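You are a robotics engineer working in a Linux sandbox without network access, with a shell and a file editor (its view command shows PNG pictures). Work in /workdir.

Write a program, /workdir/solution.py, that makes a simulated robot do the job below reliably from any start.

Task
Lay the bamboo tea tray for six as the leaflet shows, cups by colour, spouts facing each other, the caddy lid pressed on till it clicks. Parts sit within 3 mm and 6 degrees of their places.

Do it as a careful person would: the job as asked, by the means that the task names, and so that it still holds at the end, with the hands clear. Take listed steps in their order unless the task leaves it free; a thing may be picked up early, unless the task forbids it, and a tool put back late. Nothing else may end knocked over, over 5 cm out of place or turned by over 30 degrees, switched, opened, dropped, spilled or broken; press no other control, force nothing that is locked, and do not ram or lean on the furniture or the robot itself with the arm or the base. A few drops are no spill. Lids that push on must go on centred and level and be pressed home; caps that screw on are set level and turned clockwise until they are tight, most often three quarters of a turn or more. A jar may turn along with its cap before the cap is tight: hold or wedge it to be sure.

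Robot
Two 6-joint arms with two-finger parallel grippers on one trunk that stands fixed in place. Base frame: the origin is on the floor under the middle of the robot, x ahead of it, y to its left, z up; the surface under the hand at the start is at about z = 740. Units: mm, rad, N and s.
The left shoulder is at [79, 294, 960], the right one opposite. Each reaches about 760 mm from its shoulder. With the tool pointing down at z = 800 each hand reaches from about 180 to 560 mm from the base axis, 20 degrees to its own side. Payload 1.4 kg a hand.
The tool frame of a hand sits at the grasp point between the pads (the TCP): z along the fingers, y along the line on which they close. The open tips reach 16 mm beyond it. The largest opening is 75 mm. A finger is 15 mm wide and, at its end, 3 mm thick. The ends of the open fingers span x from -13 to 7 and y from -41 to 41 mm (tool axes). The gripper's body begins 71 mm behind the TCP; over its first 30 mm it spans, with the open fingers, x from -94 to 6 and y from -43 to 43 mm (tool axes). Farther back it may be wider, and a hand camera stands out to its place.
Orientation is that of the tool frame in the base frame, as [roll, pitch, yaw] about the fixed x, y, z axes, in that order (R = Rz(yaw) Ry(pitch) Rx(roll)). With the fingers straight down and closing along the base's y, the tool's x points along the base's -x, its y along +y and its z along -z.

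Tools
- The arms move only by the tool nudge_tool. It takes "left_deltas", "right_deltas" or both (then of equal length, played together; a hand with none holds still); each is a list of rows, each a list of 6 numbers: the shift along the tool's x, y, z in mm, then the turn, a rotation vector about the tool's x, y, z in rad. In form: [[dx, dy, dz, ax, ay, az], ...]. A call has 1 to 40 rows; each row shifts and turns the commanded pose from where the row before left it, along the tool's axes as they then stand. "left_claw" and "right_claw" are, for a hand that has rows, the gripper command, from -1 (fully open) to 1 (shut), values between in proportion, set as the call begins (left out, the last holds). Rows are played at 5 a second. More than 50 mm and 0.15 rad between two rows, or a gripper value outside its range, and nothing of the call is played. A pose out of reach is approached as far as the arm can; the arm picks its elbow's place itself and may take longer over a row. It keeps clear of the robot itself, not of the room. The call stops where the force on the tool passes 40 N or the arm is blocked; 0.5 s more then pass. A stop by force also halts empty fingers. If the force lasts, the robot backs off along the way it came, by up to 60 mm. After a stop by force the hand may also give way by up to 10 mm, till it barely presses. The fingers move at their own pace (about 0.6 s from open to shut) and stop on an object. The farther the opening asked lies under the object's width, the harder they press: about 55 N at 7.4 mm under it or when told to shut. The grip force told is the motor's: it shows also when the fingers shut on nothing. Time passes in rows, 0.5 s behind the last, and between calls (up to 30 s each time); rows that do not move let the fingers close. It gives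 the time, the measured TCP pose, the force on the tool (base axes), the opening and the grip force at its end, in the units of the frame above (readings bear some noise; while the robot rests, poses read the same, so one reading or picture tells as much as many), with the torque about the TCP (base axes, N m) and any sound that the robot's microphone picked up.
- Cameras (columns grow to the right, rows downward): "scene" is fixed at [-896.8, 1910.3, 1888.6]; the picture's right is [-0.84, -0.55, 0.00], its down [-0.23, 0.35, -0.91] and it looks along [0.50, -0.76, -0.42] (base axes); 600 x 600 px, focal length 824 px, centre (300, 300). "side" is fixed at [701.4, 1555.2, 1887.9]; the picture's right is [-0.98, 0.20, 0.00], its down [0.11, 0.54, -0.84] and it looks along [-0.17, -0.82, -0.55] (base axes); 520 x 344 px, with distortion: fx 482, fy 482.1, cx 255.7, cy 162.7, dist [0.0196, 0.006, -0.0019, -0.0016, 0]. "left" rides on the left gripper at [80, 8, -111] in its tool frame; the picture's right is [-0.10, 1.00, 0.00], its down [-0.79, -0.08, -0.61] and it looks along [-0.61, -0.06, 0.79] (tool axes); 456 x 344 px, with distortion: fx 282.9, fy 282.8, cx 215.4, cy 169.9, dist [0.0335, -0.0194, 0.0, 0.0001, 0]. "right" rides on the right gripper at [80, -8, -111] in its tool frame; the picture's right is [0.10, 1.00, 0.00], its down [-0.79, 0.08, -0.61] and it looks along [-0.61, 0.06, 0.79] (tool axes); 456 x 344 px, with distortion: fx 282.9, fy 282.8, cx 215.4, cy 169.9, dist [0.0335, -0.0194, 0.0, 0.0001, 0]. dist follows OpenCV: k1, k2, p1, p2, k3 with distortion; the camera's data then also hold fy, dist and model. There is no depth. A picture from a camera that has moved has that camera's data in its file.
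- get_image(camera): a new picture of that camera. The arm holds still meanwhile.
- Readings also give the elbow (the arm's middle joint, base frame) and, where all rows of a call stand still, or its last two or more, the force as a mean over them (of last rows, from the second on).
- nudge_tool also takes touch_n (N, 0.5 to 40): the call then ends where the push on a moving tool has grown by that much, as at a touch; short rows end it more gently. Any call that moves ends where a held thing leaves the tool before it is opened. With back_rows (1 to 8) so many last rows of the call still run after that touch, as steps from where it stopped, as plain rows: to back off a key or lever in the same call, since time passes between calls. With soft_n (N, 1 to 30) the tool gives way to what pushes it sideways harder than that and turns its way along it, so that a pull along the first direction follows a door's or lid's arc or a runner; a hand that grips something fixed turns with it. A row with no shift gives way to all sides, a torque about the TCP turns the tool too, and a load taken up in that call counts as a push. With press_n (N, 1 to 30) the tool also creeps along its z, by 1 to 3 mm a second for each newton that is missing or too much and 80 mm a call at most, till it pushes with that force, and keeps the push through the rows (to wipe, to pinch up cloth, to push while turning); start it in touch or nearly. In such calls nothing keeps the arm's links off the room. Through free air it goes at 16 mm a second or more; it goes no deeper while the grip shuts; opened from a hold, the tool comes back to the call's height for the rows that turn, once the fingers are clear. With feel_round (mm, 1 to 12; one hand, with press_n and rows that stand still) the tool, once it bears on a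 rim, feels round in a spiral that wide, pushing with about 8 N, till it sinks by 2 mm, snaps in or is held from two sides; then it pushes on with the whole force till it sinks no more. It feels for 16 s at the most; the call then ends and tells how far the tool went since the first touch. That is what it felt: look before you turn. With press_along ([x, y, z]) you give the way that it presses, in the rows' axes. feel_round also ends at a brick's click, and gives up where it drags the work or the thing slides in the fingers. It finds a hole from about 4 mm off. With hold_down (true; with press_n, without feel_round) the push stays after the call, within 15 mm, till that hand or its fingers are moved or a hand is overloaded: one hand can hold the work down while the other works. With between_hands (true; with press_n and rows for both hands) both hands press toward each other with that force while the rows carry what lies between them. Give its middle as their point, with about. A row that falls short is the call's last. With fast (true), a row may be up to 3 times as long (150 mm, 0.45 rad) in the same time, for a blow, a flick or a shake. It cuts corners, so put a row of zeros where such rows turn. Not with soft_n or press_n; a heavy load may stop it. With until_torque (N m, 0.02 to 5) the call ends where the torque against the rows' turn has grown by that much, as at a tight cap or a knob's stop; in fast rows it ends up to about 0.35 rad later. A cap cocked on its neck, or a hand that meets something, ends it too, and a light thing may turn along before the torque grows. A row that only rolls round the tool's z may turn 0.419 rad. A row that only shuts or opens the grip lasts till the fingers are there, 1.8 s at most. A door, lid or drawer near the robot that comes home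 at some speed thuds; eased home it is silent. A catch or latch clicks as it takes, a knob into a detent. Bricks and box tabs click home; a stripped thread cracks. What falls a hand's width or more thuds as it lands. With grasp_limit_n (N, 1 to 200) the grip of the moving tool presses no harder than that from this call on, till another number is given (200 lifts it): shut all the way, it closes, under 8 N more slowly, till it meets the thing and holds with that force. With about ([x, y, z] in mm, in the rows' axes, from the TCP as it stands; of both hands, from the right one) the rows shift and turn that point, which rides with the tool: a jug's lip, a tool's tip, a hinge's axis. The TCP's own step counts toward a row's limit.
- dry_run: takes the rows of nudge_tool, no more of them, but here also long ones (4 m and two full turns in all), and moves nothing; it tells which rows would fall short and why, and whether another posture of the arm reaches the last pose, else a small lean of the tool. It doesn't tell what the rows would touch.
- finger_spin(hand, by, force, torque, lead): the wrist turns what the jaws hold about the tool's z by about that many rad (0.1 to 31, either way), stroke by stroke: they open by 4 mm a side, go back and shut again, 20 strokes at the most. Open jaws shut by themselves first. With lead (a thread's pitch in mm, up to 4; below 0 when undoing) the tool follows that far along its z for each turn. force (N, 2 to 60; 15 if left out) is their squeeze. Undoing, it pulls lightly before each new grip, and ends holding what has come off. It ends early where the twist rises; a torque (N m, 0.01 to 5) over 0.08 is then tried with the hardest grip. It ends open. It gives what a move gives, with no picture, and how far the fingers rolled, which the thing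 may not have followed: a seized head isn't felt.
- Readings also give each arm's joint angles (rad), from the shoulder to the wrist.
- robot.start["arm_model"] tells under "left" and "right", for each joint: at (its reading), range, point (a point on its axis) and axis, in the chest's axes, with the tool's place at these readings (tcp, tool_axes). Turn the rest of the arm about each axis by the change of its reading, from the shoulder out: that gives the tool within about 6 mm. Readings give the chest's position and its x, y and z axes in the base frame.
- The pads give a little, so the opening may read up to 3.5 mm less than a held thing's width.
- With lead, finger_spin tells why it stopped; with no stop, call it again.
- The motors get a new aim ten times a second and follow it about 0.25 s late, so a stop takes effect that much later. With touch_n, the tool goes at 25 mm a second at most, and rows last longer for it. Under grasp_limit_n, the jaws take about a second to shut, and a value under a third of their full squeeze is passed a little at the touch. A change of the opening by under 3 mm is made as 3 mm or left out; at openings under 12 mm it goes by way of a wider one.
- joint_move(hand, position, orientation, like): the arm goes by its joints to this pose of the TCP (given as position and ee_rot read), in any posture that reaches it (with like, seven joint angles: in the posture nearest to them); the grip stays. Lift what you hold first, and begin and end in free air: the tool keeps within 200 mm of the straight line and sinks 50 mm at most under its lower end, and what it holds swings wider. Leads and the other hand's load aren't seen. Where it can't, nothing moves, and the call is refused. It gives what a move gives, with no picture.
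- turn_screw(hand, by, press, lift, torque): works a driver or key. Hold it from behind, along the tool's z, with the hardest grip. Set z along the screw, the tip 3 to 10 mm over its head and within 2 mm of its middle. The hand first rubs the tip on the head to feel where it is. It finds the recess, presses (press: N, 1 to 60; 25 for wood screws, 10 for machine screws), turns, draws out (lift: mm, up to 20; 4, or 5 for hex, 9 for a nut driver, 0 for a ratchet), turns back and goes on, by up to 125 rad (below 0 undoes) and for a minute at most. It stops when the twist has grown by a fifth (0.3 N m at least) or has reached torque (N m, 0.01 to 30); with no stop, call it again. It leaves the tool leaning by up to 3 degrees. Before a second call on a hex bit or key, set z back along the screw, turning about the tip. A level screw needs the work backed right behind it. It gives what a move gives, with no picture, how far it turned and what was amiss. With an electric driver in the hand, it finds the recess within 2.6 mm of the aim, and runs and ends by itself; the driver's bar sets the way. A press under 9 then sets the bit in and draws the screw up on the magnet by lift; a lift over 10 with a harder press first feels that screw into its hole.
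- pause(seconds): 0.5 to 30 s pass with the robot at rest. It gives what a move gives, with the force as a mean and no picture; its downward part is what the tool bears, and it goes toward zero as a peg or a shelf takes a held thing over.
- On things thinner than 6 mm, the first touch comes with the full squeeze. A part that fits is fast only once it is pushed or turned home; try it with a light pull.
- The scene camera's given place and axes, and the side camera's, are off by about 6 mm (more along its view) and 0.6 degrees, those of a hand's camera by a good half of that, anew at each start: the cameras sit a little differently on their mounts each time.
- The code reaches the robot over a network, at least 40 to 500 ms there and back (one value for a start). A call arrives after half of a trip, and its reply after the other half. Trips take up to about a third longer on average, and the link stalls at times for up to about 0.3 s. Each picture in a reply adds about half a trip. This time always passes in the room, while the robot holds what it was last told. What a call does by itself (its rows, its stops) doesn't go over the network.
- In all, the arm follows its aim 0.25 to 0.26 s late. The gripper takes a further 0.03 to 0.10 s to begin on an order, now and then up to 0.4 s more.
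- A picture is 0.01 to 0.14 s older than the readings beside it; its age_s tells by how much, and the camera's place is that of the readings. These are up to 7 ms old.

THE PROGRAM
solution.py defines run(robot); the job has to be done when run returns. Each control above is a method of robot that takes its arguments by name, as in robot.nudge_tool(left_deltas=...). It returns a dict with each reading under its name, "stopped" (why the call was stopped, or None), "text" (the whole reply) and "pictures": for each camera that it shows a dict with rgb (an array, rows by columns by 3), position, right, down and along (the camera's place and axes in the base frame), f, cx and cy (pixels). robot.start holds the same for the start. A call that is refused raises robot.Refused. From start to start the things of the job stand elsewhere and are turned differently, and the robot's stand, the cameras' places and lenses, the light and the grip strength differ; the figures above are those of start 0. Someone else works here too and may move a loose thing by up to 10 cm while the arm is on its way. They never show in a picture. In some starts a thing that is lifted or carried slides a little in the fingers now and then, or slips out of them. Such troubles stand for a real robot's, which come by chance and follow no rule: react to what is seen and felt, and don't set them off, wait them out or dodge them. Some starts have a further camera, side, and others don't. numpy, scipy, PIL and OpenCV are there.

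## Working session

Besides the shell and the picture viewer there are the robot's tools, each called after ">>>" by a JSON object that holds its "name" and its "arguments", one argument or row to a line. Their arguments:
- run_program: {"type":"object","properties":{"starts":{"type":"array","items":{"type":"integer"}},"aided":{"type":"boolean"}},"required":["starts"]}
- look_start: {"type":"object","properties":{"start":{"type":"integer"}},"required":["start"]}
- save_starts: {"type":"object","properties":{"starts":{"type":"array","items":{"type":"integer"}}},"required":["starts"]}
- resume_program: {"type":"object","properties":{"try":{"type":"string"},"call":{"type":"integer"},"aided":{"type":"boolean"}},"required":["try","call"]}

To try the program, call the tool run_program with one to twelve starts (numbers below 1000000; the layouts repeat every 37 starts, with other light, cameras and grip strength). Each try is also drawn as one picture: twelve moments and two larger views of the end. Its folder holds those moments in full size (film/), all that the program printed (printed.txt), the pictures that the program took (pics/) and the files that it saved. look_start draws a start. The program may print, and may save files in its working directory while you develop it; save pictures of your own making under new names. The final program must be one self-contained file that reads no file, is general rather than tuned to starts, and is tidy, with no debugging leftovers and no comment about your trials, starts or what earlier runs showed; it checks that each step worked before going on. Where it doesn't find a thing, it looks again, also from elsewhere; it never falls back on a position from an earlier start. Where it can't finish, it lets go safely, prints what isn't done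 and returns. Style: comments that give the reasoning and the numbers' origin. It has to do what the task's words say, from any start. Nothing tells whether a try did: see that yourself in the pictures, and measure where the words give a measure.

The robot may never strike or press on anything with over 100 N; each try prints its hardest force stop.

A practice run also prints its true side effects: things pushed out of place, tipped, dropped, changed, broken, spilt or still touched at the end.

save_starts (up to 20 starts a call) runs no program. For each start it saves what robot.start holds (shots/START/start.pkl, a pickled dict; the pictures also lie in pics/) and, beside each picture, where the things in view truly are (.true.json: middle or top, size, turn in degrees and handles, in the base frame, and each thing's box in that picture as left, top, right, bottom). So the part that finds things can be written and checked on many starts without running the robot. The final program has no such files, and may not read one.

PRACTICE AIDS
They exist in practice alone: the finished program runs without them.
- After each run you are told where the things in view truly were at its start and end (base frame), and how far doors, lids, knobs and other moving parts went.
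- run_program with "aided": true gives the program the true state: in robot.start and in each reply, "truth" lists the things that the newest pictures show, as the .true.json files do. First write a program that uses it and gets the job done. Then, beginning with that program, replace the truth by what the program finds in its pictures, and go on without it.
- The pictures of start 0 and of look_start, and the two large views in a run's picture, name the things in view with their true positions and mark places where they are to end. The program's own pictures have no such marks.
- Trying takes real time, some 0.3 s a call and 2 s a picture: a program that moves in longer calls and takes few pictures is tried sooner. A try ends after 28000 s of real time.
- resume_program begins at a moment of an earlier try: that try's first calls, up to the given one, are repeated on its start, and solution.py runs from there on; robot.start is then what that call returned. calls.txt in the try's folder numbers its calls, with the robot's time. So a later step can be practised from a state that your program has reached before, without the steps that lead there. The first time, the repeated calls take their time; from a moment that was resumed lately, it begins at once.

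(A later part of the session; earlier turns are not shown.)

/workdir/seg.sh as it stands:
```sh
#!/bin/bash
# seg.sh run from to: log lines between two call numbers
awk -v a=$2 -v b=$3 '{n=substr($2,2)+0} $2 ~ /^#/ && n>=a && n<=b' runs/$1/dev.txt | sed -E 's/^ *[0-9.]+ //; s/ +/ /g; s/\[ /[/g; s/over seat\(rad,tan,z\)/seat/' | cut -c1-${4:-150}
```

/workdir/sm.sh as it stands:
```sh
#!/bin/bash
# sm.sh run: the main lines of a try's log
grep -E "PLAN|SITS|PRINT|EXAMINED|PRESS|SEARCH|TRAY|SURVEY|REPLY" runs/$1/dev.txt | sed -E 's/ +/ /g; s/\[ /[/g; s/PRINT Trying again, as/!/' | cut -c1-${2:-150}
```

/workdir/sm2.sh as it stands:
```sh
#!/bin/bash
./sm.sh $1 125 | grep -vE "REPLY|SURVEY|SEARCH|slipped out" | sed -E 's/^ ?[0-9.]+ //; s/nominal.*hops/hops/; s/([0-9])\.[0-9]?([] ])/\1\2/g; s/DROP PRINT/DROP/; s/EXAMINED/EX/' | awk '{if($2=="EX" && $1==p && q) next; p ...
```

```bash
cd /workdir; cat src/90_job.py src/80_handling.py
```

```text
# ---------------------------------------------------------------------------
# The job, in the leaflet's order.
# ---------------------------------------------------------------------------

LID_TRAVEL = 1.5  # the caddy's lid rests this much higher until it has clicked
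TRIES = 14  # moves for the sake of one seat before it is passed over
SETBACKS = 40  # troubles in all before the job is given up


def leaflet_seats(tray):
    """The seats in the order of the steps. Heights, depths and plays follow from the parts' shapes."""
    seat, sunk = functools.partial(Seat, tray), Tray.DECK - Tray.FLOOR
    recesses = [(x, y, Tray.FLOOR) for x, y, _ in Tray.RECESSES]
    teapot = seat("teapot", recesses[0], sunk, 2.2)
    infuser = seat("infuser", 19.5 * UP, 42.4, 2.0, teapot)
    teapot_lid = seat("teapot lid", 38 * UP, 6.3, 2.1, infuser)
    pitcher = seat("pitcher", recesses[1], sunk, 1.9, yaw=math.pi)  # its spout faces the teapot's
    strainer = seat("strainer", 49 * UP, 9, 2.0, pitcher)
    caddy = seat("caddy", recesses[2], sunk, 1.45)
    caddy_lid = seat("caddy lid", (54 + LID_TRAVEL) * UP, 9.8 - LID_TRAVEL, 1.0, caddy)
    brush = seat("brush", (*Tray.HOLDER, Tray.FLOOR), 21.1, 0.85)
    stands = [seat("stand", recess, sunk, 1.75) for recess in recesses[3:]]
    colours = "green", "white", "blue", "blue", "green", "white"  # the middle row, then the near one, from the left
    cups = [seat(colour + " cup", 11.2 * UP, 4.8, 2.3, stand) for colour, stand in zip(colours, stands)]
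    return [teapot, infuser, teapot_lid, pitcher, strainer, caddy, caddy_lid, brush, *stands, *cups]


class Job(Handler):
    def __init__(self, robot):
        super().__init__(robot)
        self.seats, self.clicked, self.setbacks = [], False, 0

    def loose_parts(self):
        """The parts that are not in a seat yet; the brush's stand is no part of the set and stays where it is."""
        seated = [seat.part for seat in self.seats]
        return [thing for thing in self.room.things[2:] if thing not in seated and thing.name != "brush stand"]

    def pick_costs(self, part):
        """For each arm, the costs of taking the part; one that is held stays in that grasp."""
        if part.hand:
            costs = np.full((len(TILTS), len(HEADINGS)), np.inf)
            costs[:, np.cos(HEADINGS - heading_of(grip_on(part))).argmax()] = 0
            return {part.hand: costs}
        return {arm: grasp_costs(self.room, arm, part, part.pose()) for arm in self.arms}

    def put_costs(self, seat):
        """For each arm, the costs of holding a part in the seat; stretched beyond 520 mm it steers less finely."""
        part, place = Thing(seat.name, KINDS[seat.name].shape), seat.pose()
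        return {arm: grasp_costs(self.room, arm, part, place, seat.depth)
                + max(0, flat_distance(place, pose(arm.base)) - 520) ** 2 / 8000 / seat.play for arm in self.arms}

    def choose(self, seat):
        """A part for this seat, such that the other seats of its kind can be served too; None if there is none."""
        parts = [part for part in self.loose_parts() if part.name == seat.name]
        parts = [part for part in parts if part.tray] or parts
        if len(parts) < 2:
            return next(iter(parts), None)
        others = [other for other in self.seats if other.name == seat.name and not other.part and other is not seat]
        seats, costs = [seat] + others[:len(parts) - 1], {}
        puts = {one: self.put_costs(one) for one in seats}
        for part in parts:
            picks = self.pick_costs(part) if lean_of(part.pose()) < FALLEN else {}
            for one in seats:
                move = cheapest(best_move(arm, part, cost, puts[one][arm], one.pose()) for arm, cost in picks.items())
                costs[part, one] = min(move.cost, 2 * AWKWARD) * (1.01 if one is seat else 1)  # the awkward ones last
        return min(itertools.permutations(parts, len(seats)), key=lambda order: sum(map(costs.get, zip(order, seats))))[0]

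    def plan(self, part, seat=None):
        """The next move for bringing a part to a seat, or only out of the way; its cost is infinite if there is none."""
        room = self.room
        if not part.hand and lean_of(part.pose()) > FALLEN:
            return righting_move(room, self.arms, part, part.pose())
        picks, puts, move = self.pick_costs(part), self.put_costs(seat) if seat else {}, Move(np.inf)
        if seat and not part.doubted:
            direct = {part.hand: held_costs(room, part, seat.pose(), seat.depth)} if part.hand else puts
            move = cheapest(best_move(arm, part, cost, direct[arm], seat.pose()) for arm, cost in picks.items())
        if move.cost > AWKWARD:
            spots = free_spots(room, part, on_deck=bool(seat))
            for lean in leans_for(part.shape) if part.hand and move.cost == np.inf else [0.0]:
                move = cheapest([move, laying_move(room, self.arms, part, spots, lean) if abs(lean) == ON_SIDE
                                 else by_way_of_spot(room, part, spots, picks, puts, lean)])
                if move.cost < np.inf:
                    break
        return Move(np.inf) if seat and not part.hand and move.cost > DEAD_END else move

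    def serve(self, seat):
        """Make one move for this seat's sake; False if there is none to make."""
        loose = self.loose_parts()
        blockers = [part for part in loose if not part.hand and seat.blocked_by(part)]
        part = next((part for part in loose if part.hand), None)
        if not part:
            part = blockers[0] if blockers else self.choose(seat)
            if not part:
                return seat.name in self.missing() and self.search(seat.name)
            # Whatever lies on it comes off first.
            part = max((other for other in loose if overlap(other, part)),
                       key=lambda other: apply(other.pose(), other.shape.middle)[2])
        move = self.plan(part, seat if part.name == seat.name and set(blockers) <= {part} else None)
        if move.cost == np.inf:
            return False
        if not part.hand:
            self.pick(part, move)
        if move.spot is not None:
            self.set_down(part, move)
        elif move.heading is not None:
            self.insert(part, move, seat)
        return True

    def take_stock(self):
        """Clear up all doubts, and note which seats are filled."""
        self.clear_doubts()
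        for seat in self.seats:
            supported = seat.base() or not seat.under
            if seat.part and not (supported and seat.part in self.room.things and seat.takes(seat.part, 1.25)):
                seat.part = None
                self.clicked &= seat.name != "caddy lid"
            for part in self.loose_parts() if supported and not seat.part else []:
                if seat.takes(part):
                    seat.part, there = part, part.pose()
                    self.room.settle(part, shifted(there, (seat.pose() - there)[2, 3] * UP), SEEN)

    def undone(self):
        return [seat for seat in self.seats if not seat.part or (seat.name == "caddy lid" and not self.clicked)]

    def work(self):
        """Fill the seats in their order, looking and planning anew after anything that goes wrong."""
        for seat in self.seats:
            seat.tries = 0
        while self.setbacks < SETBACKS:
            try:
                self.take_stock()
                seats = [seat for seat in self.undone() if seat.tries < TRIES and (seat.base() or not seat.under)]
                if not seats:
                    return
                seat = seats[0]
                seat.tries += 1
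                if seat.part and not any(arm.holds for arm in self.arms):
                    self.close_caddy(seat)
                elif not self.serve(seat):
                    seat.tries = TRIES
            except Trouble as trouble:
                self.setbacks += 1
                print(f"Trying again, as {trouble}.")

    def close_caddy(self, seat):
        seat.tries += 3
        self.clicked = self.press(seat)
        if self.clicked:
            self.room.settle(seat.part, shifted(seat.part.pose(), -LID_TRAVEL * UP), SEEN)

    def empty_hands(self):
        """Set down what a hand still holds: on a free spot, or failing that on whatever is under it."""
        for arm in self.arms:
            for _ in range(3):
                with contextlib.suppress(Trouble):
                    if arm.holds and (move := self.plan(arm.holds)).cost < np.inf:
                        self.set_down(arm.holds, move)
            if arm.holds:
                with contextlib.suppress(Trouble), self.then_rising(arm):
                    arm.holds.doubted = True
                    self.lower(arm, arm.foot(), TABLE - OVERSHOOT, 8)
                    self.let_go(arm)

    def inspect(self):
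        """Look the tray over, quarter by quarter."""
        for x, y in ((-80, 70), (-60, -60), (60, -60), (80, 70)):
            self.views_of(apply(self.room.tray.pose(), [x, y, 45]), CLOSE)
        self.take_stock()

    def do(self):
        if not any(self.survey() for _ in range(3)):
            print("Not done: the tray was not found.")
            return
        self.seats = leaflet_seats(self.room.tray)
        for _ in range(3):
            self.work()
            self.empty_hands()
            with contextlib.suppress(Trouble):
                self.inspect()
            if not self.undone():
                break
        for arm in self.arms:
            with contextlib.suppress(Trouble):
                self.drive(arm, arm.park)
        undone = ["the click of the " * bool(seat.part) + seat.name for seat in self.undone()]
        print("Not done: " + ", ".join(undone) + "." if undone else "The tray is laid.")


def run(robot):
    Job(robot).do()
# ---------------------------------------------------------------------------
# Handling: taking a part, setting it down or into its seat, pressing the caddy's lid home.
# ---------------------------------------------------------------------------

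SQUEEZE = 35  # N; ample for the heaviest part, and still gentle to the thin ones
OVERSHOOT = 2.0  # a part is lowered this much too far, which the soft arm turns into under 1 N
GENTLY, FIRMLY = 4.0, 11.0  # strides of lowering: to feel a touch, and to overcome the joints' or a seat's friction
HOP_HEIGHT = 4.5  # over a seat's mouth; the arm scatters by 1.2 mm in height
NEAR_ENOUGH = 2.4  # the task's 3 mm, less what a picture may err by
FINGERTIPS = np.array([2.0, 0.0, 16.6])


class Seat:
    """Where a part belongs: a place on the tray, or a height in the part of the seat `under` it.

    The part goes in by `depth` and has `play` to each side."""

    def __init__(self, tray, name, place, depth, play, under=None, yaw=0.0):
        self.tray, self.name, self.rest, self.under = tray, name, upright(place, yaw), under
        self.depth, self.play = depth, play
        self.part, self.tries = None, 0

    def base(self):
        return self.under and self.under.part

    def nominal(self):
        return (self.under.nominal() if self.under else self.tray.pose()) @ self.rest

    def pose(self):
        return self.base().pose() @ self.rest if self.base() else self.nominal()

    def askew(self, part):
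        """By how much a part with a spout is turned from its direction."""
        return abs(yaw_of(inverse(self.nominal()) @ part.pose())) if part.shape.tubes else 0.0

    def takes(self, part, leniency=1.0):
        """Whether the part is down in this seat, within the task's 3 mm and 6 degrees."""
        there, place = part.pose(), self.pose()
        errors = [flat_distance(there, place) / 2.8, flat_distance(there, self.nominal()) / 2.9, lean_of(there) / 0.11,
                  abs(there[2, 3] - place[2, 3]) / min(self.depth / 2, 3.5), self.askew(part) / 0.09]
        return part.name == self.name and not part.hand and max(errors) < leniency

    def blocked_by(self, part):
        """Whether this part lies in the seat or too close to it."""
        place, columns = self.pose(), part.shape.columns(part.pose())
        apart = np.hypot(*(columns[:, :2] - place[:2, 3]).T) - columns[:, 3] - KINDS[self.name].shape.radius
        return bool(((apart < 12) & (columns[:, 2] > place[2, 3])).any())

    def aim(self, misses, heading):
        """How far off the seat's middle, as the pictures show it, to aim the part's foot.

        At first only by enough that errors don't add up in a stack. After `misses`, at which the part met the rim,
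        it is where the part is likeliest to enter: pictures err more along the camera's heading than across it."""
        if not misses:
            back = (self.nominal() - self.pose())[:3, 3] * [1, 1, 0]
            length = np.linalg.norm(back) + 1e-9
            return back / length * np.clip(length + self.play - NEAR_ENOUGH, 0, self.play) / 2
        errors = np.mgrid[-3:3.1:0.3, -3:3.1:0.3, :1].reshape(3, -1).T
        places = errors @ rot([0, 0, heading]).T

        def enters(offset, blur):
            return 1 / (1 + np.exp((np.hypot(*(places - offset).T[:2]) - self.play) / blur))

        odds = (1 + ((errors / [0.7, 0.4, 1]) ** 2).sum(1) / 4) ** -3
        for miss in misses:
            odds *= 1.02 - enters(miss, 0.15)
        return max(places, key=lambda place: odds @ enters(place, 0.3))


class Handler(Watcher):
    """Moves single parts, and checks each step by feel or by sight."""

    def give_up(self, arm, part, reason):
        """A part in doubt is looked at closely, or else set down and taken anew."""
        self.room.mishaps.append((arm, arm.tool(), FAILED))
        part.doubted = True
        raise Trouble(reason)

    @contextlib.contextmanager
    def then_rising(self, arm):
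        """However the work down there ends, the hand goes straight up from it, slowly at first."""
        try:
            yield
        finally:
            start = arm.aim()
            top = raised(arm, start, start[2, 3] + HOVER)
            self.went(arm, arm.steer([arm.reading_for(blend(start, top, share))
                                      for share in (0.05, 0.14, 0.3, 0.52, 0.78, 0.95, 1)]))

    def home_in(self, arm, point, place):
        """Bring a point of the tool frame to a place in free air, as the readings tell it."""
        for _ in range(4):
            self.went(arm, arm.hop(point, place))
            if np.linalg.norm((apply(arm.tool(), point) - place) / [1.5, 1.5, 4]) < 1:
                break

    def lower(self, arm, point, level, stride=GENTLY):
        """Lower a point of the tool frame to a level for as long as it follows; returns its height over that.

        The force readings are too rough to tell a touch. The command gets at most
        `stride` ahead of the point instead, which presses with a third of a newton for each mm."""
        stride *= max(1, flat_distance(arm.tool(), pose(arm.base)) / 480) ** 2  # a stretched arm is softer
        height, lag = apply(arm.tool(), point)[2] - level, 0.0
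        while height > 0.8 and lag < 0.68 * stride:
            drop = min(stride - lag, max(0.75 * height, min(height, 3)))
            self.went(arm, arm.step(point, -drop))
            sunk = height - (apply(arm.tool(), point)[2] - level)
            height, lag = height - sunk, drop - sunk + lag * (sunk < 0.7 * drop)
        return height

    def pick(self, part, move):
        arm, kind, planned = move.arm, KINDS[part.name], part.pose()
        pads = (kind.tips + 5) * UP
        self.travel(arm, raised(arm, move.grasp, move.grasp[2, 3] + hover_for(kind)), opening_for(kind))
        self.check(arm, part)
        shift = apply(part.pose(), pads) - apply(planned, pads)
        if np.linalg.norm(shift) > 6 or (part.shape.tubes and abs(yaw_of(inverse(planned) @ part.pose())) > 0.12):
            raise Trouble("the " + part.name + " has been moved")
        grasp = shifted(move.grasp, shift)
        clear = part.shape.columns(part.pose())[:, 2].max() + 3 - apply(grasp, FINGERTIPS)[2]
        with self.then_rising(arm):
            self.home_in(arm, ORIGIN, grasp[:3, 3] + clear * UP)
            if self.lower(arm, ORIGIN, grasp[2, 3], FIRMLY) > 4:
                self.give_up(arm, part, "a finger has met something")
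            arm.grip(0, grasp_limit_n=SQUEEZE)
            if abs(arm.width - kind.width) > 6:
                arm.grip(opening_for(kind))
                self.give_up(arm, part, "the fingers have missed the " + part.name)
            # Shutting has centred the part between the pads and laid it along them.
            tool, there = arm.tool(), part.pose()
            across, axis, middle = tool[:3, 1], there[:3, 2], apply(there, pads)
            there = about(middle, (axis @ across) * np.cross(across, axis)) @ there
            part.move(shifted(there, ((tool[:3, 3] - middle) @ across) * across), IN_HAND, hand=arm)
            arm.holds, part.false_alarms = part, 0
            for either in self.arms:
                either.clicked = False

    def approach(self, arm, tool, height):
        """Glide to a height above this pose, unless the way the part now sits in the fingers rules it out."""
        part, above = arm.holds, shifted(tool, height * UP)
        columns = obstacles(self.room, part, part.pose(tool), with_tubes=False)
        if (not arm.reaches(tool, -0.04) or not arm.reaches(above, -0.04)
                or self.room.clearance(arm, shifted(tool, 2 * UP), arm.width, columns, low=True) < 0):
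            raise Trouble("the " + part.name + " has shifted in the fingers")
        self.went(arm, arm.glide(above, 15))

    def let_go(self, arm):
        part, arm.holds = arm.holds, None
        self.room.settle(part, part.pose(), LET_GO)
        arm.grip(min(OPENING, arm.width + 12))

    def verify(self, arm, part, place, play):
        """Look whether a part stands at its place, and put it in doubt if not.

        One picture hardly tells how far off a slim part is, so the test is whether
        it shows the part at the place about as well as in the pose that fits best."""
        picture = self.look(arm, part)
        scene, lean = [thing for thing in self.room.things if thing is not part], 0.005 * part.shape.height / part.shape.radius
        standing = Thing(part.name, part.shape, upright(place, yaw_of(part.pose())), (play / 2, play / 2, 0.8, lean, lean, 0.03))
        fit([picture], [standing], [standing.error], (6,) + FINE, scene)
        part.doubted = borne_out([picture], standing, scene) < max(PRESENT, 0.8 * borne_out([picture], part, scene))
        if not part.doubted:
            self.room.settle(part, standing.pose(), SEEN)

    def set_down(self, part, move):
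        """Set the held part down on a free spot; by feel alone if it isn't clear how it sits in the fingers."""
        arm = move.arm
        self.travel(arm, shifted(holding(part, move.spot, move.heading, move.lean), APPROACH * UP))
        self.look(arm)
        if self.room.tray.doubted:
            raise Trouble("the tray is not where it was")
        tool, doubt = holding(part, move.spot, move.heading, move.lean), 20 * part.doubted
        self.approach(arm, tool, APPROACH + doubt)
        with self.then_rising(arm):
            if self.lower(arm, ORIGIN, tool[2, 3] + 3 + doubt, FIRMLY) > 4:
                self.give_up(arm, part, "something is in the way of the " + part.name)
            self.lower(arm, ORIGIN, tool[2, 3] - OVERSHOOT)
            self.let_go(arm)
        if move.lean or doubt:
            part.doubted = True
        else:
            self.verify(arm, part, [*part.pose()[:2, 3], move.spot[2, 3]], 6)
            there = part.pose()
            part.doubted |= abs(there[2, 3] - move.spot[2, 3]) > 3
            self.room.settle(part, upright([*there[:2, 3], move.spot[2, 3]], yaw_of(there)), SEEN)

    def line_up(self, arm, seat, heading, aim):
        """Hop until a picture shows the held part straight and just over the seat's mouth."""
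        part, held_up = arm.holds, 0
        for attempt in range(12):
            mouth, patience = shifted(seat.pose(), aim + seat.depth * UP), 1 + attempt / 8
            height = part.pose()[2, 3] - mouth[2, 3]
            straight = max(lean_of(part.pose()) / 0.025, seat.askew(part) / 0.035) < patience
            held_up = held_up + 1 if attempt and height > HOP_HEIGHT + 7 else 0
            if held_up == 2:
                self.lost += [(name, mouth[:3, 3]) for name in self.missing()]
                raise Trouble("something is in the way of the " + part.name)
            centred = flat_distance(part.pose(), mouth) < max(0.6, 0.45 * seat.play) + 0.1 * (attempt - 1)
            if attempt and straight and centred and not held_up:
                break
            if part.shape.tubes:
                heading = yaw_of(seat.nominal()) + heading_of(grip_on(part))
            if not straight or height > APPROACH:
                self.approach(arm, holding(part, shifted(seat.pose(), aim), heading), seat.depth + APPROACH)
                self.check(arm, base=seat.base())
            self.went(arm, arm.hop(arm.foot(), seat.pose()[:3, 3] + aim + (seat.depth + HOP_HEIGHT) * UP))
            self.check(arm, base=seat.base())

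    def insert(self, part, move, seat):
        """Lower the held part into its seat and let go; where it meets the rim, it is lifted and aimed anew."""
        arm, misses, drifts = move.arm, [], [ORIGIN]  # a stretched arm drifts aside on the way down, alike each time
        down = min(0.62 * seat.depth, 12)  # the fingertips may meet the rim before the part is all the way in
        spared = np.clip(seat.depth - 7.5, -OVERSHOOT, 2)  # a part that is well inside needn't be lowered all the way
        self.travel(arm, shifted(holding(part, seat.pose(), move.heading), (seat.depth + APPROACH) * UP))
        self.check(arm, base=seat.base())
        with self.then_rising(arm):
            for attempt in range(8):
                self.line_up(arm, seat, move.heading, seat.aim(misses, move.heading) - np.mean(drifts, axis=0))
                level, lined_up = seat.pose()[2, 3] + spared, (part.pose() - seat.pose())[:3, 3]
                if down < self.lower(arm, arm.foot(), level) + spared < seat.depth - 0.7:
                    self.lower(arm, arm.foot(), level, FIRMLY)  # it has begun to enter, and only rubs
                self.check(arm, base=seat.base())
                offset = (part.pose() - seat.pose())[:3, 3]
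                near = flat_distance(part.pose(), seat.nominal()) < NEAR_ENOUGH + 0.06 * attempt
                if arm.clicked or (offset[2] < down and near and seat.askew(part) < 0.06):
                    self.let_go(arm)
                    break
                if down < offset[2] < seat.depth + 1.5:  # any higher, and it was only the joints' friction
                    misses.append(offset)
                if not down < offset[2] < seat.depth - 0.7:  # there the seat's mouth has pushed it aside
                    drifts.append((offset - lined_up) * [1, 1, 0])
                self.went(arm, arm.step(arm.foot(), seat.depth + 10 - offset[2]))
            else:
                self.give_up(arm, part, "the " + part.name + " does not go into its seat")
        self.verify(arm, part, seat.pose()[:3, 3], seat.play)
        part.doubted |= not seat.takes(part)

    def press(self, seat):
        """Push on the lid's middle with the shut fingertips, step by step harder; True if it has clicked."""
        lid = seat.part
        costs = {arm: grasp_costs(self.room, arm, lid, lid.pose()) for arm in self.arms}
        move = cheapest(best_move(arm, lid, cost, cost, lid.pose()) for arm, cost in costs.items())
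        arm = move.arm

        def top(height):
            return apply(lid.pose(), lid.shape.height * UP) + height * UP

        self.travel(arm, pose(top(30), move.grasp[:3, :3]) @ pose(-FINGERTIPS), 0)
        self.check(arm, lid)
        with self.then_rising(arm):
            self.home_in(arm, FINGERTIPS, top(6))
            self.lower(arm, FINGERTIPS, top(-3)[2])
            for force in range(4, 33, 4):  # push fits take up to 30 N
                # The catch may take early, even while the lid is set on; a firm push after that brings it home.
                home = force >= 16 and any(either.clicked for either in self.arms)
                completed = arm.push(FINGERTIPS, force)
                if home or not completed:
                    break
            if completed:
                arm.push(FINGERTIPS, force / 2)
                arm.push(FINGERTIPS, 0)
        lid.doubted = not any(either.clicked for either in self.arms)
        return not lid.doubted
```

```bash
cd /workdir; ./seg.sh 030_start22 544 562 200; echo; ./sm2.sh 030_start4 | head -120
```

```text
#544 look tool[0. 0.3 -1.9] focus[-0.4 0.9 0.3] sup 154/178 tray 89/108 
#544 SITS stand True [0.3 -0.2 0.3] nominal 0.4 lean 0.0 hops 4 dips 1
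#544 PLAN stand [189. 207.2 740.3] left cost 2.3 tilt -0.30 
#545 move 25 sh 0.26 steer err [-2.1 -3.7 1.1] turn 13
#546 look tool[-5. 2.3 -1.2] focus[0.5 -0.6 -0. ] sup 50/69 tray 6/9 
#547 move 12 sh 0.41 hop err [-0.9 -2.3 0.4] turn 13
#548 move 11 sh 0.41 hop err [-0.6 -0.4 0. ] turn 12
#549 move 3 sh 0.44 step err [-0.7 -0.4 -0.2] turn 11
#550 move 1 sh 0.44 step err [-0.3 -0.3 0.2] turn 10
#550 lower 0.4
#551 grip 0 -> 54.2 force [1.7 0.4 0.7]
#552 move 7 sh 0.28 steer err [0.8 -0.3 0.4] turn 8
#553 move 14 sh 0.58 steer err [-0.4 1.2 -1.1] turn 12
#554 look tool[0.2 0.6 -1. ] held[-7.1 -0.3 -2.3][2.6 -28.9 1.7] sup 111/159 | seat[6.8 3.1 106.1] lean 29.1 tray 132/158 
#554 line up [0. 0. 0.] q [-72. 58.1 151.3 134. -6.6 -19.6]
#555 move 7 sh 0.56 steer err [0.2 1.9 -0.2] turn 8
#555 PRINT Trying again, as the stand has shifted in the fingers.
#555 PLAN stand [278.1 88.5 883.9] held left cost 6.9 tilt -0.30 
#556 move 20 sh 0.47 steer err [1.4 1.6 0.9] turn 10
#557 look tool[-7.7 0.1 -1.1] held[-0. 0. -0.3][0.2 0. 0.2] sup 121/159 | seat[-7.7 0.5 31.5] lean 0.5 tray 60/77 
#557 line up [0. 0. 0.] q [-23.1 46.9 241. 35.1 -80.6 -153.3]
#558 move 7 sh 0.31 steer err [0.4 1.5 -1. ] turn 7
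#558 PRINT Trying again, as the stand has shifted in the fingers.
#558 PLAN stand [263.1 92.5 836.6] held left cost 7.0 tilt -0.30 
#559 move 4 sh 0.37 steer err [1. 1.1 -0.9] turn 4
#560 look tool[2.2 -0.2 0.4] held[-0.1 0. 0.1][0. -0.1 0. ] sup 122/159 | seat[3.5 1.1 67.6] lean 0.3 tray 64/85 
#560 line up [0. 0. 0.] q [-22.6 36.8 233.9 52.7 -81.1 -152.1]
#561 move 7 sh 0.23 steer err [-0.4 1.1 -0. ] turn 4
#561 PRINT Trying again, as the stand has shifted in the fingers.
#561 PLAN stand [273.5 90.9 875.4] held left cost 6.7 tilt -0.30 
#562 move 4 sh 0.24 steer err [1.3 1.3 -0.3] turn 7

#41 PLAN teapot [368 409 739] left cost 1 tilt 0.40 
#72 SITS teapot True [0 -0 0] hops 2 dips 1
#72 PLAN infuser [455 303 740 ] left cost 1 tilt 0.40 
#100 SITS infuser True [0 0 0] hops 2 dips 1
#100 PLAN teapot lid [552 239 740] left cost 0 tilt 0.40 
#125 SITS teapot lid False [3 0 -0] hops 1 dips 1
#131 EX teapot lid True [549 82 812] -> [549 82 813] lean 3
#131 PLAN teapot lid [549 82 813] left cost 0 tilt 0.40 
#161 SITS teapot lid False [2 -0 -0] hops 4 dips 1
#167 EX teapot lid True [548 82 813] -> [548 82 813] lean 3
#167 PLAN pitcher [717 -261 740] right cost 5 tilt 0.78 via [407 55 761] lean 0.00 
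#170 ! the pitcher is not where it was.
#182 EX pitcher True [717 -261 740] -> [716 -261 740 ] lean 0
#182 PLAN pitcher [716 -261 740 ] right cost 5 tilt 0.78 via [407 55 761] lean 0.00 
#188 ! a finger has met something.
#198 EX pitcher True [716 -261 739] -> [716 -261 740 ] lean 0
#198 PLAN pitcher [716 -261 740 ] right cost 8 tilt 0.78 via [407 55 761] lean 0.00 
#226 PLAN pitcher [410 57 761] right cost 1 tilt 0.40 
#252 SITS pitcher True [-0 0 -0] hops 2 dips 1
#252 PLAN strainer [290 -405 739] right cost 1 tilt 0.40 
#286 SITS strainer True [0 -0 -0] hops 4 dips 1
#286 PLAN caddy [579 -231 740] right cost 0 tilt 0.30 
#314 SITS caddy True [0 -0 0] hops 3 dips 1
#314 PLAN caddy lid [541 -373 740 ] right cost 0 tilt 0.30 
#341 SITS caddy lid True [-0 -0 0 ] hops 4 dips 1
#354 PRESS True
#354 PLAN brush [550 323 744] left cost 2 tilt 0.60 
#374 ! the brush has shifted in the fingers.
#381 EX pitcher False [540 -29 756] -> [703 -145 799] lean 138
#389 EX pitcher False [578 1 762] -> [578 1 762] lean 0
#391 EX pitcher False [623 145 740] -> [680 217 740] lean 17
#394 EX pitcher False [659 190 740] -> [659 190 740] lean 0
#400 EX pitcher False [759 275 742] -> [759 275 742] lean 18
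#410 EX pitcher False [371 271 740] -> [371 271 740] lean 0
#416 EX pitcher False [389 364 740] -> [389 364 740] lean 0
#423 EX pitcher False [617 4 740] -> [541 -40 820] lean 131
#432 EX pitcher False [296 352 740] -> [296 352 740] lean 0
#443 EX pitcher False [275 268 740] -> [275 268 740] lean 0
#447 EX pitcher False [794 250 740] -> [794 250 740] lean 0
#454 EX pitcher False [680 154 740] -> [667 207 751] lean 48
#460 EX pitcher False [740 253 740] -> [753 274 744] lean 23
#480 PLAN brush [258 369 913] held left cost 101 tilt -0.30 via [540 220 740] lean 0.00 
#490 PLAN strainer [539 -29 805] right cost 101 tilt 0.40 via [620 -300 740] lean 0.00 
#518 EX pitcher False [341 313 740] -> [341 313 740] lean 0
#527 EX pitcher True [527 -29 762] -> [540 -30 756] lean 0
#527 PLAN pitcher [540 -30 756] right cost 1 tilt 0.40 
#553 SITS pitcher True [-0 -0 -0] hops 3 dips 1
#553 PLAN strainer [620 -301 740 ] right cost 0 tilt 0.40 
#584 SITS strainer True [-0 -0 0] hops 5 dips 1
#584 PLAN brush [538 221 740 ] left cost 2 tilt 0.60 
#600 ! the brush has shifted in the fingers.
#600 PLAN brush [501 -117 842] held left cost 1 tilt -0.30 via [401 -36 762 ] lean 0.00 
#610 PLAN brush [399 -36 762 ] right cost 0 tilt 0.20 
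#645 SITS brush True [-0 -0 0] hops 3 dips 1
#645 PLAN stand [428 225 740] left cost 0 tilt 0.20 
#672 SITS stand True [0 0 0] hops 3 dips 1
#672 PLAN stand [472 -231 740] right cost 0 tilt 0.20 
#699 SITS stand True [-0 0 0] hops 2 dips 1
#699 PLAN stand [698 321 740] left cost 3 tilt 0.70 
#725 SITS stand True [0 0 0] hops 2 dips 1
#725 PLAN stand [284 236 740] left cost 0 tilt 0.10 
#746 SITS stand True [1 -0 -0] hops 1 dips 1
#746 PLAN stand [391 -224 740] right cost 0 tilt 0.10 
#772 SITS stand True [0 -0 -0 ] hops 2 dips 1
#772 PLAN stand [290 -240 740] right cost 0 tilt 0.10 
#797 SITS stand True [0 -0 -0] hops 2 dips 1
#797 PLAN green cup [414 -393 739] right cost 0 tilt 0.40 
#824 SITS green cup True [0 0 0] hops 3 dips 1
#824 PLAN white cup [378 316 740] left cost 0 tilt 0.20 
#853 SITS white cup True [-0 -0 1] hops 5 dips 1
#853 PLAN blue cup [454 -313 739] right cost 0 tilt 0.10 
#877 SITS blue cup True [0 -0 0] hops 1 dips 1
#877 PLAN blue cup [499 396 739] left cost 0 tilt 0.10 
#908 SITS blue cup True [-0 -0 0] hops 3 dips 1
#908 PLAN green cup [324 -321 739] right cost 0 tilt 0.10 
#937 SITS green cup True [0 0 -0] hops 3 dips 1
#937 PLAN white cup [288 310 740] left cost 0 tilt 0.20 
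#963 SITS white cup True [-1 -0 1] hops 2 dips 1
#974 PRINT The tray is laid.
```

```bash
cd /workdir; cat src/65_planning.py src/60_room.py
```

```text
# ---------------------------------------------------------------------------
# Planning: which arm holds a part how, so that it can both take it and set it down.
# ---------------------------------------------------------------------------

# The jaws stay level, so the tilt at which a standing part is taken is the one at which it is set down.
TILTS = np.array([-0.3, -0.15, 0, 0.1, 0.2, 0.3, 0.4, 0.5, 0.6, 0.7, 0.78, 0.86, 0.94, 1.02, 1.1, 1.2])
HEADINGS = np.arange(48) * 2 * math.pi / 48  # counted from the part's own x
PLAY = 7.0  # room between each open finger and the part
HOVER = 45.0  # least height above a grasp from which the part is looked at
APPROACH = 15.0  # height above a seat's mouth at which a part is set straight
SAFE_LEVEL = TABLE + 125  # for the TCP: the tips are above the brush, and so above anything moved unseen
AWKWARD = 4.0  # above this cost, setting the part down on the way is considered
DEAD_END = 100.0  # the cost of a spot from which no way leads on
FALLEN = 0.3  # a part that leans more is taken across its axis and stood up
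ON_SIDE, LAYING = 1.55, 15.0  # the lean at which a part is laid on its side, and the cost of having to do that

# `grasp` is the tool's pose for taking the part and `heading` its heading for setting it down:
# in its seat, or else on `spot`, where it may be let go leaning ahead by `lean`.
Move = namedtuple("Move", "cost arm grasp heading spot lean", defaults=(None, None, None, None, 0.0))


def cheapest(moves):
    return min(moves, key=lambda move: move.cost, default=Move(np.inf))


def opening_for(kind):
    return min(OPENING, kind.width + 2 * PLAY)


def hover_for(kind):
    return max(HOVER, kind.shape.height - kind.tips + 15)


def grasp_pose(kind, there, heading, tilt):
    """The tool's pose for holding a part that stands `there`, with its axis through the middle of the pads."""
    ahead = np.interp(tilt, [-0.3, 0, 0.35], [-4, 1, 7])
    height = 16.6 * math.cos(tilt) + 5 * abs(math.sin(tilt)) - 5  # over the pads' middle, 5 above the fingertips
    middle = apply(there, UP * (kind.tips + 5)) + UP * height
    return tool_pose(middle - [ahead * math.cos(heading), ahead * math.sin(heading), 0], heading, tilt)


def grip_on(part):
    """The tool's pose in the frame of the part that it holds."""
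    return inverse(part.pose(np.eye(4)))


def holding(part, there, heading, lean=0.0):
    """The tool's pose that has the held part standing `there`, or tipped ahead by `lean` and resting on that level."""
    grip = grip_on(part)
    tool = upright(there[:3, 3], heading - heading_of(grip)) @ grip
    if lean:
        tool = about(apply(there, part.shape.middle), lean * tool[:3, 1]) @ tool
        tool = shifted(tool, (there[2, 3] - part.shape.lowest(part.pose(tool))) * UP)
    return tool


def obstacles(room, part, there, with_tubes=True):
    """What the hand has to keep clear of when it holds the part in this pose."""
    columns = room.columns(but=[part])
    # What the part sits in lies right under the fingertips by design.
    columns = columns[np.hypot(*(columns[:, :2] - there[:2, 3]).T) > 8]
    own = part.shape.columns(there)
    return np.vstack([columns, own[own[:, 3] < 7]]) if with_tubes and part.shape.tubes else columns


def sight_past_platform(eye, point):
    """By how much the line of sight to a point passes before the platform's edge."""
    return point[0] + (eye[0] - point[0]) * max(PLATFORM[2] - point[2], 0) / (eye[2] - point[2]) - PLATFORM[0]


def tool_cost(room, arm, tool, kind, columns, depth=0.0):
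    """How awkward it is to hold a part from this pose, `depth` down in a seat; infinite if it can't be done."""
    q = arm.joints(inverse(arm.footing()) @ tool)
    spare = min((q - JOINT_LOW).min(), (JOINT_HIGH - q).min())
    if spare < 0.02 or not arm.reaches(shifted(tool, max(hover_for(kind), depth + APPROACH) * UP)):
        return np.inf
    gap = room.clearance(arm, tool, opening_for(kind), columns, low=True)
    hidden = max(0, 20 - sight_past_platform(apply(tool, arm.told_mount[:3, 3]) + HOVER * UP, tool[:3, 3]))
    # A tilted camera sees the table badly; a nearly straight elbow and a turned wrist steer badly.
    return (3 * (tilt_of(tool) - 0.1) ** 2 + (hidden / 20) ** 2 + 0.25 * q[5] ** 2 + 0.5 * q[4] ** 2
            + 10 * max(0, 0.45 - spare) ** 2 + 12 / gap ** 1.5 + room.misgivings(arm, tool)) if gap > 1 else np.inf


def grasp_costs(room, arm, part, there, depth=0.0, with_tubes=True):
    """The cost of holding the part `there`, for each tilt and heading."""
    kind, columns, headings = KINDS[part.name], obstacles(room, part, there, with_tubes), HEADINGS + yaw_of(there)
    costs = np.array([[tool_cost(room, arm, grasp_pose(kind, there, heading, tilt), kind, columns, depth)
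                       for heading in headings] for tilt in TILTS])
    # The fingers meet a part that leans toward one of them at different heights.
    return costs + 30 * (there[1, 2] * np.cos(headings) - there[0, 2] * np.sin(headings)) ** 2


def held_costs(room, part, there, depth=0.0, lean=0.0):
    """The same for a part that stays in the fingers as it is now, so that only the heading is free."""
    columns = obstacles(room, part, there, with_tubes=False)
    costs = [tool_cost(room, part.hand, holding(part, there, heading, lean), KINDS[part.name], columns, depth)
             for heading in HEADINGS + yaw_of(there)]
    return np.tile(costs, (len(TILTS), 1))


def best_move(arm, part, pick_costs, put_costs, there):
    """The cheapest pair of grasps for bringing the part `there`; one with a spout is held alike at both ends."""
    if part.shape.tubes:
        i, j = np.unravel_index((pick_costs + put_costs).argmin(), pick_costs.shape)
        k = j
    else:
        i = (pick_costs.min(1) + put_costs.min(1)).argmin()
        j, k = pick_costs[i].argmin(), put_costs[i].argmin()
    grasp = grasp_pose(KINDS[part.name], part.pose(), HEADINGS[j] + yaw_of(part.pose()), TILTS[i])
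    return Move(pick_costs[i, j] + put_costs[i, k], arm, grasp, HEADINGS[k] + yaw_of(there))


def free_spots(room, part, on_deck):
    """Bare places on the table, and if asked on the tray's deck, spread out, the roomiest first."""
    tray, columns = room.tray.pose(), room.columns(but=[part])
    grid = [upright([x, y, TABLE]) for x in range(220, 700, 20) for y in range(-420, 421, 20)]
    # The flat stretches of the deck between the recesses.
    grid += [upright(apply(tray, [x, y, Tray.DECK])) for x in (-46, 46) for y in (-56, 26) if on_deck]
    rooms = [((np.hypot(*(columns[:, :2] - spot[:2, 3]).T) - columns[:, 3]).min(), spot)
             for spot in grid if room.bears(spot, part.shape.radius + 15)]
    spots = []
    for free, spot in sorted(rooms, key=lambda entry: -entry[0]):
        if free > part.shape.extent + 8 and all(flat_distance(spot, other) > 70 for other in spots):
            spots.append(spot)
    return spots


def by_way_of_spot(room, part, spots, pick_costs, put_costs, lean):
    """The first leg of the cheapest way by a spot where the part is set down and taken anew, by either arm.

    The costs are given for each arm. If no way leads on to the seat, any spot that can be reached is named."""
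    ways = []
    for spot in spots:
        costs = {arm: grasp_costs(room, arm, part, spot, with_tubes=False) for arm in {*put_costs, *pick_costs}}
        down = {part.hand: held_costs(room, part, spot, lean=lean)} if part.hand else costs
        for turn in range(0, len(HEADINGS), 2) if part.shape.tubes else [0]:
            there = spot @ upright(ORIGIN, HEADINGS[turn])
            first = cheapest(best_move(arm, part, cost, np.roll(down[arm], -turn, axis=1), there)
                             for arm, cost in pick_costs.items())
            onward = cheapest(best_move(arm, part, np.roll(costs[arm], -turn, axis=1), cost, there)
                              for arm, cost in put_costs.items())
            ways.append(first._replace(cost=first.cost + min(onward.cost, DEAD_END) + 1, spot=there, lean=lean))
    return cheapest(ways)


def leans_for(shape):
    """The leans at which a part may be let go: those from which it rocks back onto its foot, and then on its side."""
    leans, (radii, heights) = np.arange(0, 1.56, 0.02), shape.profile.T
    middles = (np.outer(np.sin(leans), radii) + np.outer(np.cos(leans), shape.middle[2] - heights)).max(1)
    limit = leans[(np.diff(middles, append=0) < 0).argmax()] - 0.14  # it falls over once its middle stops rising
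    return [0.0] + [sign * lean for lean in (limit / 3, 2 * limit / 3, limit, ON_SIDE) for sign in (1, -1)]


def height_of(balls, tool):
    return (apply(tool, balls[:, :3])[:, 2] - balls[:, 3]).min()


@functools.cache
def grips_across(name):
    """The tool's poses in a part's frame for holding it across its axis, from any side and at any tilt.

    Each comes with how far the fingertips reach past the axis, and with the cost of standing the part up from it."""
    kind, grips = KINDS[name], []
    for lower, tilt in itertools.product((0, 10, 20), np.arange(-31, 32) / 10):
        pads = kind.tips + 5 - lower
        if lower and (pads < 15 or abs(2 * np.interp(pads, *kind.shape.outside.T[::-1]) - kind.width) > 5):
            continue
        reach = np.clip(pads - 6, 5, 11)
        grip = tool_pose(pads * UP, 0, tilt) @ pose([2, 0, reach - 16.6])
        for lean in leans_for(kind.shape):
            # Near the table, the gripper's body bounds the tilt one way and the camera the other.
            tipped = about(ORIGIN, [0, lean, 0])
            if -0.92 < tilt - lean < 1.05 and height_of(HAND_BALLS, tipped @ grip) > kind.shape.lowest(tipped) + 2:
                cost = lower / 15 + 3 * (tilt - lean - 0.1) ** 2 + 4 * abs(lean) + LAYING * (abs(lean) == ON_SIDE)
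                grips += [(upright(ORIGIN, heading) @ grip, reach, cost) for heading in HEADINGS]
                break
    return grips


def righting_move(room, arms, part, there, limit=np.inf):
    """A grasp for a part that has fallen over, from which the wrist can stand it up; it has to cost under `limit`.

    Where there is none, one is named for laying it down in a better direction."""
    kind, columns, floor = KINDS[part.name], obstacles(room, part, there), part.shape.lowest(there)
    best = Move(limit)
    for grip, reach, cost in grips_across(part.name):
        # The hand comes straight down, so the jaws' line may slope only by what their play allows.
        _, slope, down = there[2, :3] @ grip[:3, :3]
        if cost < best.cost and abs(slope) < 0.39 and down < -0.5:
            lift = max(0, floor + 1.5 - height_of(finger_balls(round(opening_for(kind))), there @ grip))
            tool, cost = shifted(there @ grip, lift * UP), cost + 12 * slope ** 2 + lift / 3
            for arm in arms if reach - lift > 3 else []:
                best = cheapest([best, Move(cost + tool_cost(room, arm, tool, kind, columns), arm, tool)])
    return best if best.arm else Move(np.inf)


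def laying_move(room, arms, part, spots, lean):
    """Where to lay the held part on its side so that it can be stood up from there, if that can be had."""
    best = Move(np.inf)
    moves = [Move(cost, part.hand, None, heading, spot, lean) for spot in spots
             for heading, cost in zip(HEADINGS[::2], held_costs(room, part, spot, lean=lean)[0, ::2]) if cost < np.inf]
    for move in sorted(moves, key=lambda move: move.cost)[:60]:
        lying = part.pose(holding(part, move.spot, move.heading, lean))
        onward = righting_move(room, arms, part, lying, min(LAYING, best.cost - move.cost))
        best = cheapest([best, move._replace(cost=move.cost + min(onward.cost, DEAD_END))])
    return best


def raised(arm, tool, level):
    """The pose straight above this one at the level, or as near to it as the arm reaches."""
    for rise in np.arange(level - tool[2, 3], 0, -10):
        if arm.reaches(shifted(tool, rise * UP)):
            return shifted(tool, rise * UP)
    return tool


def route(room, arm, goal, width):
    """Joint readings for a way up, across and down to the goal that keeps 20 mm from everything if it can.

    A part is carried no higher than need be, and stays at that level over the goal for a look."""
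    start, held, ways = arm.aim(), arm.holds, []
    columns, levels = room.columns(), SAFE_LEVEL + np.array([0, 25, 50])
    if held:
        columns = room.columns(berth=30)
        levels = TABLE + np.array([45, 60, 75, 90, 110, 130, 160]) + start[2, 3] - held.shape.lowest(held.pose(start))
    for level in [0] * (flat_distance(start, goal) < 30) + list(levels):
        ends = raised(arm, start, level), raised(arm, goal, level)
        first, last = (arm.reading_for(end) for end in ends)
        # An arch of the shoulder lifts the hand and draws it in, away from the wall and the leaflet.
        for arch in (0.0, 0.2, 0.4):
            def at(share):
                lift = arch * math.sin(math.pi * share) * np.array([0, -1, 0, 1, 0, 0])
                return np.clip(first + share * (last - first) + lift, JOINT_LOW - 0.1, JOINT_HIGH + 0.05)

            tools = [arm.tool_at(at(share)) for share in np.linspace(0, 1, 21)]
            gaps = np.array([room.clearance(arm, tool, width, columns, held=held) for tool in tools])
            length = sum(max(np.linalg.norm(b[:3, 3] - a[:3, 3]), 320 * np.linalg.norm(turn_of(a[:3, :3].T @ b[:3, :3])))
                         for a, b in zip(tools, tools[1:]))
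            climb = 2 * max(tool[2, 3] for tool in tools) - start[2, 3] - goal[2, 3]
            ways.append(((np.maximum(20 - gaps, 0) ** 2).sum() + 0.05 * length + (0.25 if held else 0.05) * climb,
                         tools, ends, [at(share) for share in paced(length, 38)]))
    _, tools, ends, across = min(ways, key=lambda way: way[0])
    columns = room.columns()
    if min(room.clearance(arm, tool, width, columns, held=held) for tool in tools[1:]) < -5:
        raise Trouble("there is no free way")
    up = arm.line(start, ends[0], 30) if ends[0] is not start else []
    down = arm.line(ends[1], goal, 30) if ends[1] is not goal and not held else []
    return up + across + down


# ---------------------------------------------------------------------------
# The room: what stands where, and how far a hand keeps from it.
# ---------------------------------------------------------------------------

# Spheres (x, y, z, radius) in the tool frame round the gripper's body, wrist and camera, with some mm to spare.
HAND_BALLS = np.array([(x, y, -86, 19) for x in (-80, -56, -32, -8) for y in (-29, 0, 29)]
                      + [(-44, 0, -135, 56), (-44, 0, -185, 50), (35, 0, -111, 14)]
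                      + [(80, y, -111, 23) for y in (-8, 8)], float)
MOTOR_AHEAD, MOTOR_RADIUS = 65.0, 45.0  # a motor stands out from the wrist in the arm's plane, whatever the roll


class Room:
    FAR = 830.0  # no hand reaches a thing beyond this x
    WALL = 18.0  # the wall stands this far beyond the table's right end
    ORGANISER = 60.0  # height of the box at the left
    LEAFLET = 212.0  # half its width; it leans back by 45 degrees
    TRUNK = 30.0  # the robot's own front, above its platform
    ARM_BASES = np.array([(60, 300, 1015, 72), (60, -300, 1015, 72)], float)
    OTHER_ARM = 290.0  # the parked arm keeps beyond this distance from the middle

    def __init__(self, tray):
        self.tray = tray
        holder = Thing("holder", HOLDER, pose([*Tray.HOLDER, Tray.DECK]), (0.01,) * 6, tray=tray)
        self.things = [tray, holder]
        self.mishaps = []  # (arm, tool's pose, weight) where something has not worked

    def measure(self, pictures):
        """Find the table's edges, the organiser and the leaflet by their colours."""
        pitch = 4.0
        xs, ys = np.arange(100, 960, pitch, np.float32), np.arange(-760, 700, pitch, np.float32)

        def shares(colour):
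            tinted, weight = tint_map(pictures, colour, xs, ys, TABLE)
            return np.float32((tinted + 0.0005) / (weight + 0.001))

        grey, wood, bamboo = shares("grey") - 0.5, shares("table"), shares("bamboo")
        middle, beside = (xs > 280) & (xs < 640), ys > self.tray.pose()[1, 3] + 220
        self.right = ys[np.cumsum(grey[middle].sum(0)[ys < -350]).argmax()] + pitch / 2
        self.near = xs[np.cumsum(grey[:, abs(ys) < 350].sum(1)[xs < 400]).argmax()] + pitch / 2
        self.left = ys[beside][np.cumsum((wood - bamboo)[middle].sum(0)[beside]).argmax()]
        # The leaflet's foot is a white strip with bare table before and beside it.
        grey[(xs < self.near + 40)[:, None] | (ys < self.right + 8)] = -0.5
        grid = np.stack(np.meshgrid(np.arange(-24, 25), np.arange(-64, 65), [0], indexing="ij"), -1)[:, :, 0] * pitch
        trials = []
        for yaw in np.arange(-0.36, 0.37, 0.03):
            x, y, _ = np.abs(grid @ rot([0, 0, yaw]) - [10, 0, 0]).T
            strip = (x < 10) & (y < self.LEAFLET)
            template = np.float32(2 * strip) - ((x < 22) & (y < self.LEAFLET + 30) & ((grid @ rot([0, 0, yaw])).T[0] < 20))
            _, score, _, (column, row) = cv2.minMaxLoc(cv2.matchTemplate(grey, template.T, cv2.TM_CCORR))
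            trials.append((score, upright([xs[row + 24], ys[column + 64], TABLE], yaw)))
        self.leaflet = max(trials, key=lambda trial: trial[0])[1]

    def standing(self):
        return [thing for thing in self.things[1:] if not thing.hand]

    def named(self, name):
        return [thing for thing in self.things if thing.name == name]

    def area(self):
        return self.near - 40, self.FAR, self.right - 40, self.left + 40

    def floor_under(self, point):
        return TABLE + Tray.DECK * (self.beside_tray(point) < 0)

    def top_under(self, point, radius=0.0):
        columns = self.columns()
        under = np.hypot(*(columns[:, :2] - point[:2]).T) < columns[:, 3] + radius
        return columns[under, 2].max(initial=self.floor_under(point))

    def beside_tray(self, points):
        """How far these points are outside the tray's outline; below zero within it."""
        return (np.abs(apply(inverse(self.tray.pose()), points)[..., :2]) - Tray.HALF).max(-1)

    def inland(self, points):
        """How far these points are from the table's edges, the organiser and the leaflet; below zero beyond them."""
        (x, y, _), (behind, across, _) = points.T, apply(inverse(self.leaflet), points).T
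        leaflet = np.maximum(-behind, np.abs(across) - self.LEAFLET)
        return np.min([x - self.near, self.FAR - x, y - self.right, self.left - y, leaflet], axis=0).T

    def bears(self, place, margin=0.0):
        """Whether there is table under this pose, or the tray's deck if it is at that height, with a margin."""
        point = place[:3, 3]
        if point[2] > TABLE + Tray.FLOOR / 2:
            return self.beside_tray(point) < -margin
        return min(self.inland(point), self.beside_tray(point)) > margin

    def holds_up(self, thing):
        """Whether a thing could rest in its pose: over the table, and touching it or something else."""
        there = thing.pose()
        return (self.inland(apply(there, thing.shape.middle)) > 2
                and self.gaps(thing.shape.balls(there), self.columns(but=[thing])).min() < 5)

    def settle(self, thing, there, spread):
        """Note where a thing stands; over the tray it goes along with that."""
        thing.move(there, spread, tray=self.tray if self.beside_tray(apply(there, thing.shape.middle)) < 0 else None)

    def columns(self, but=(), berth=0.0):
        """Upright cylinders (x, y, top, radius) round all that stands about, wider by `berth` for loose things."""
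        return np.vstack([self.ARM_BASES] + [thing.shape.columns(thing.pose()) + [0, 0, 0, 0 if thing.tray else berth]
                                             for thing in self.standing() if thing not in but])

    def gaps(self, balls, columns, low=0):
        """Each sphere's distance from all else; the first `low` ones may come right down to the table or the deck."""
        x, y, z, radius = balls.T
        under = z - radius - TABLE
        columns = columns[np.hypot(*(columns[:, :2] - balls[0, :2]).T) < 260]
        apart = np.hypot(x[:, None] - columns[:, 0], y[:, None] - columns[:, 1]) - radius[:, None] - columns[:, 3]
        things = np.maximum(apart, under[:, None] + TABLE - columns[:, 2]).min(1, initial=np.inf)
        beside_tray = self.beside_tray(balls[:, :3]) - radius
        over_deck = beside_tray + 2 * radius < -Tray.RIM_WIDTH
        may_sink = (np.arange(len(balls)) < low) & (under > np.where(over_deck, Tray.DECK, 0) - 1)
        tray = np.where(may_sink & over_deck, np.inf, np.maximum(beside_tray, under - Tray.RIM))
        behind, across, _ = apply(inverse(self.leaflet), balls[:, :3]).T
        leaflet = np.maximum((z - TABLE - behind) / math.sqrt(2), np.abs(across) - self.LEAFLET) - radius
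        robot = np.minimum((np.abs(balls[:, :3]) - PLATFORM).max(1), x - self.TRUNK) - radius
        return np.min([things, tray, leaflet, robot, np.where(may_sink, np.inf, under),
                       y - radius - self.right + self.WALL,
                       np.maximum(self.left - y - radius, under - self.ORGANISER)], axis=0)

    def clearance(self, arm, tool, width, columns, low=False, held=None):
        """How far the hand, with what it holds, keeps from all else; if `low`, the fingers may be at the table."""
        fingers = finger_balls(round(width))
        balls = np.vstack([fingers, HAND_BALLS])
        balls[:, :3] = apply(tool, balls[:, :3])
        wrist, fingers_way = apply(tool, WRIST_IN_TOOL), tool[:3, 2]
        outward = (wrist - arm.base) * [1, 1, 0]
        ahead = UP * (fingers_way @ outward) - outward * fingers_way[2]
        balls = np.vstack([balls, [*wrist + MOTOR_AHEAD * ahead / np.linalg.norm(ahead), MOTOR_RADIUS]]
                          + ([held.shape.balls(held.pose(tool))] if held else []))
        gaps = self.gaps(balls, columns, len(fingers) if low else 0)
        return np.minimum(gaps, arm.sign * balls[:, 1] - balls[:, 3] + self.OTHER_ARM).min()

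    def misgivings(self, arm, tool):
        """The cost of going where this arm has had a mishap, the higher if it is in the same heading."""
        return sum(weight * (2.5 if math.cos(heading_of(tool) - heading_of(other)) > 0.9 else 1)
                   for whose, other, weight in self.mishaps if whose is arm and flat_distance(tool, other) < 60)


@functools.lru_cache
def finger_balls(width):
    return Fingers(width).balls()
```

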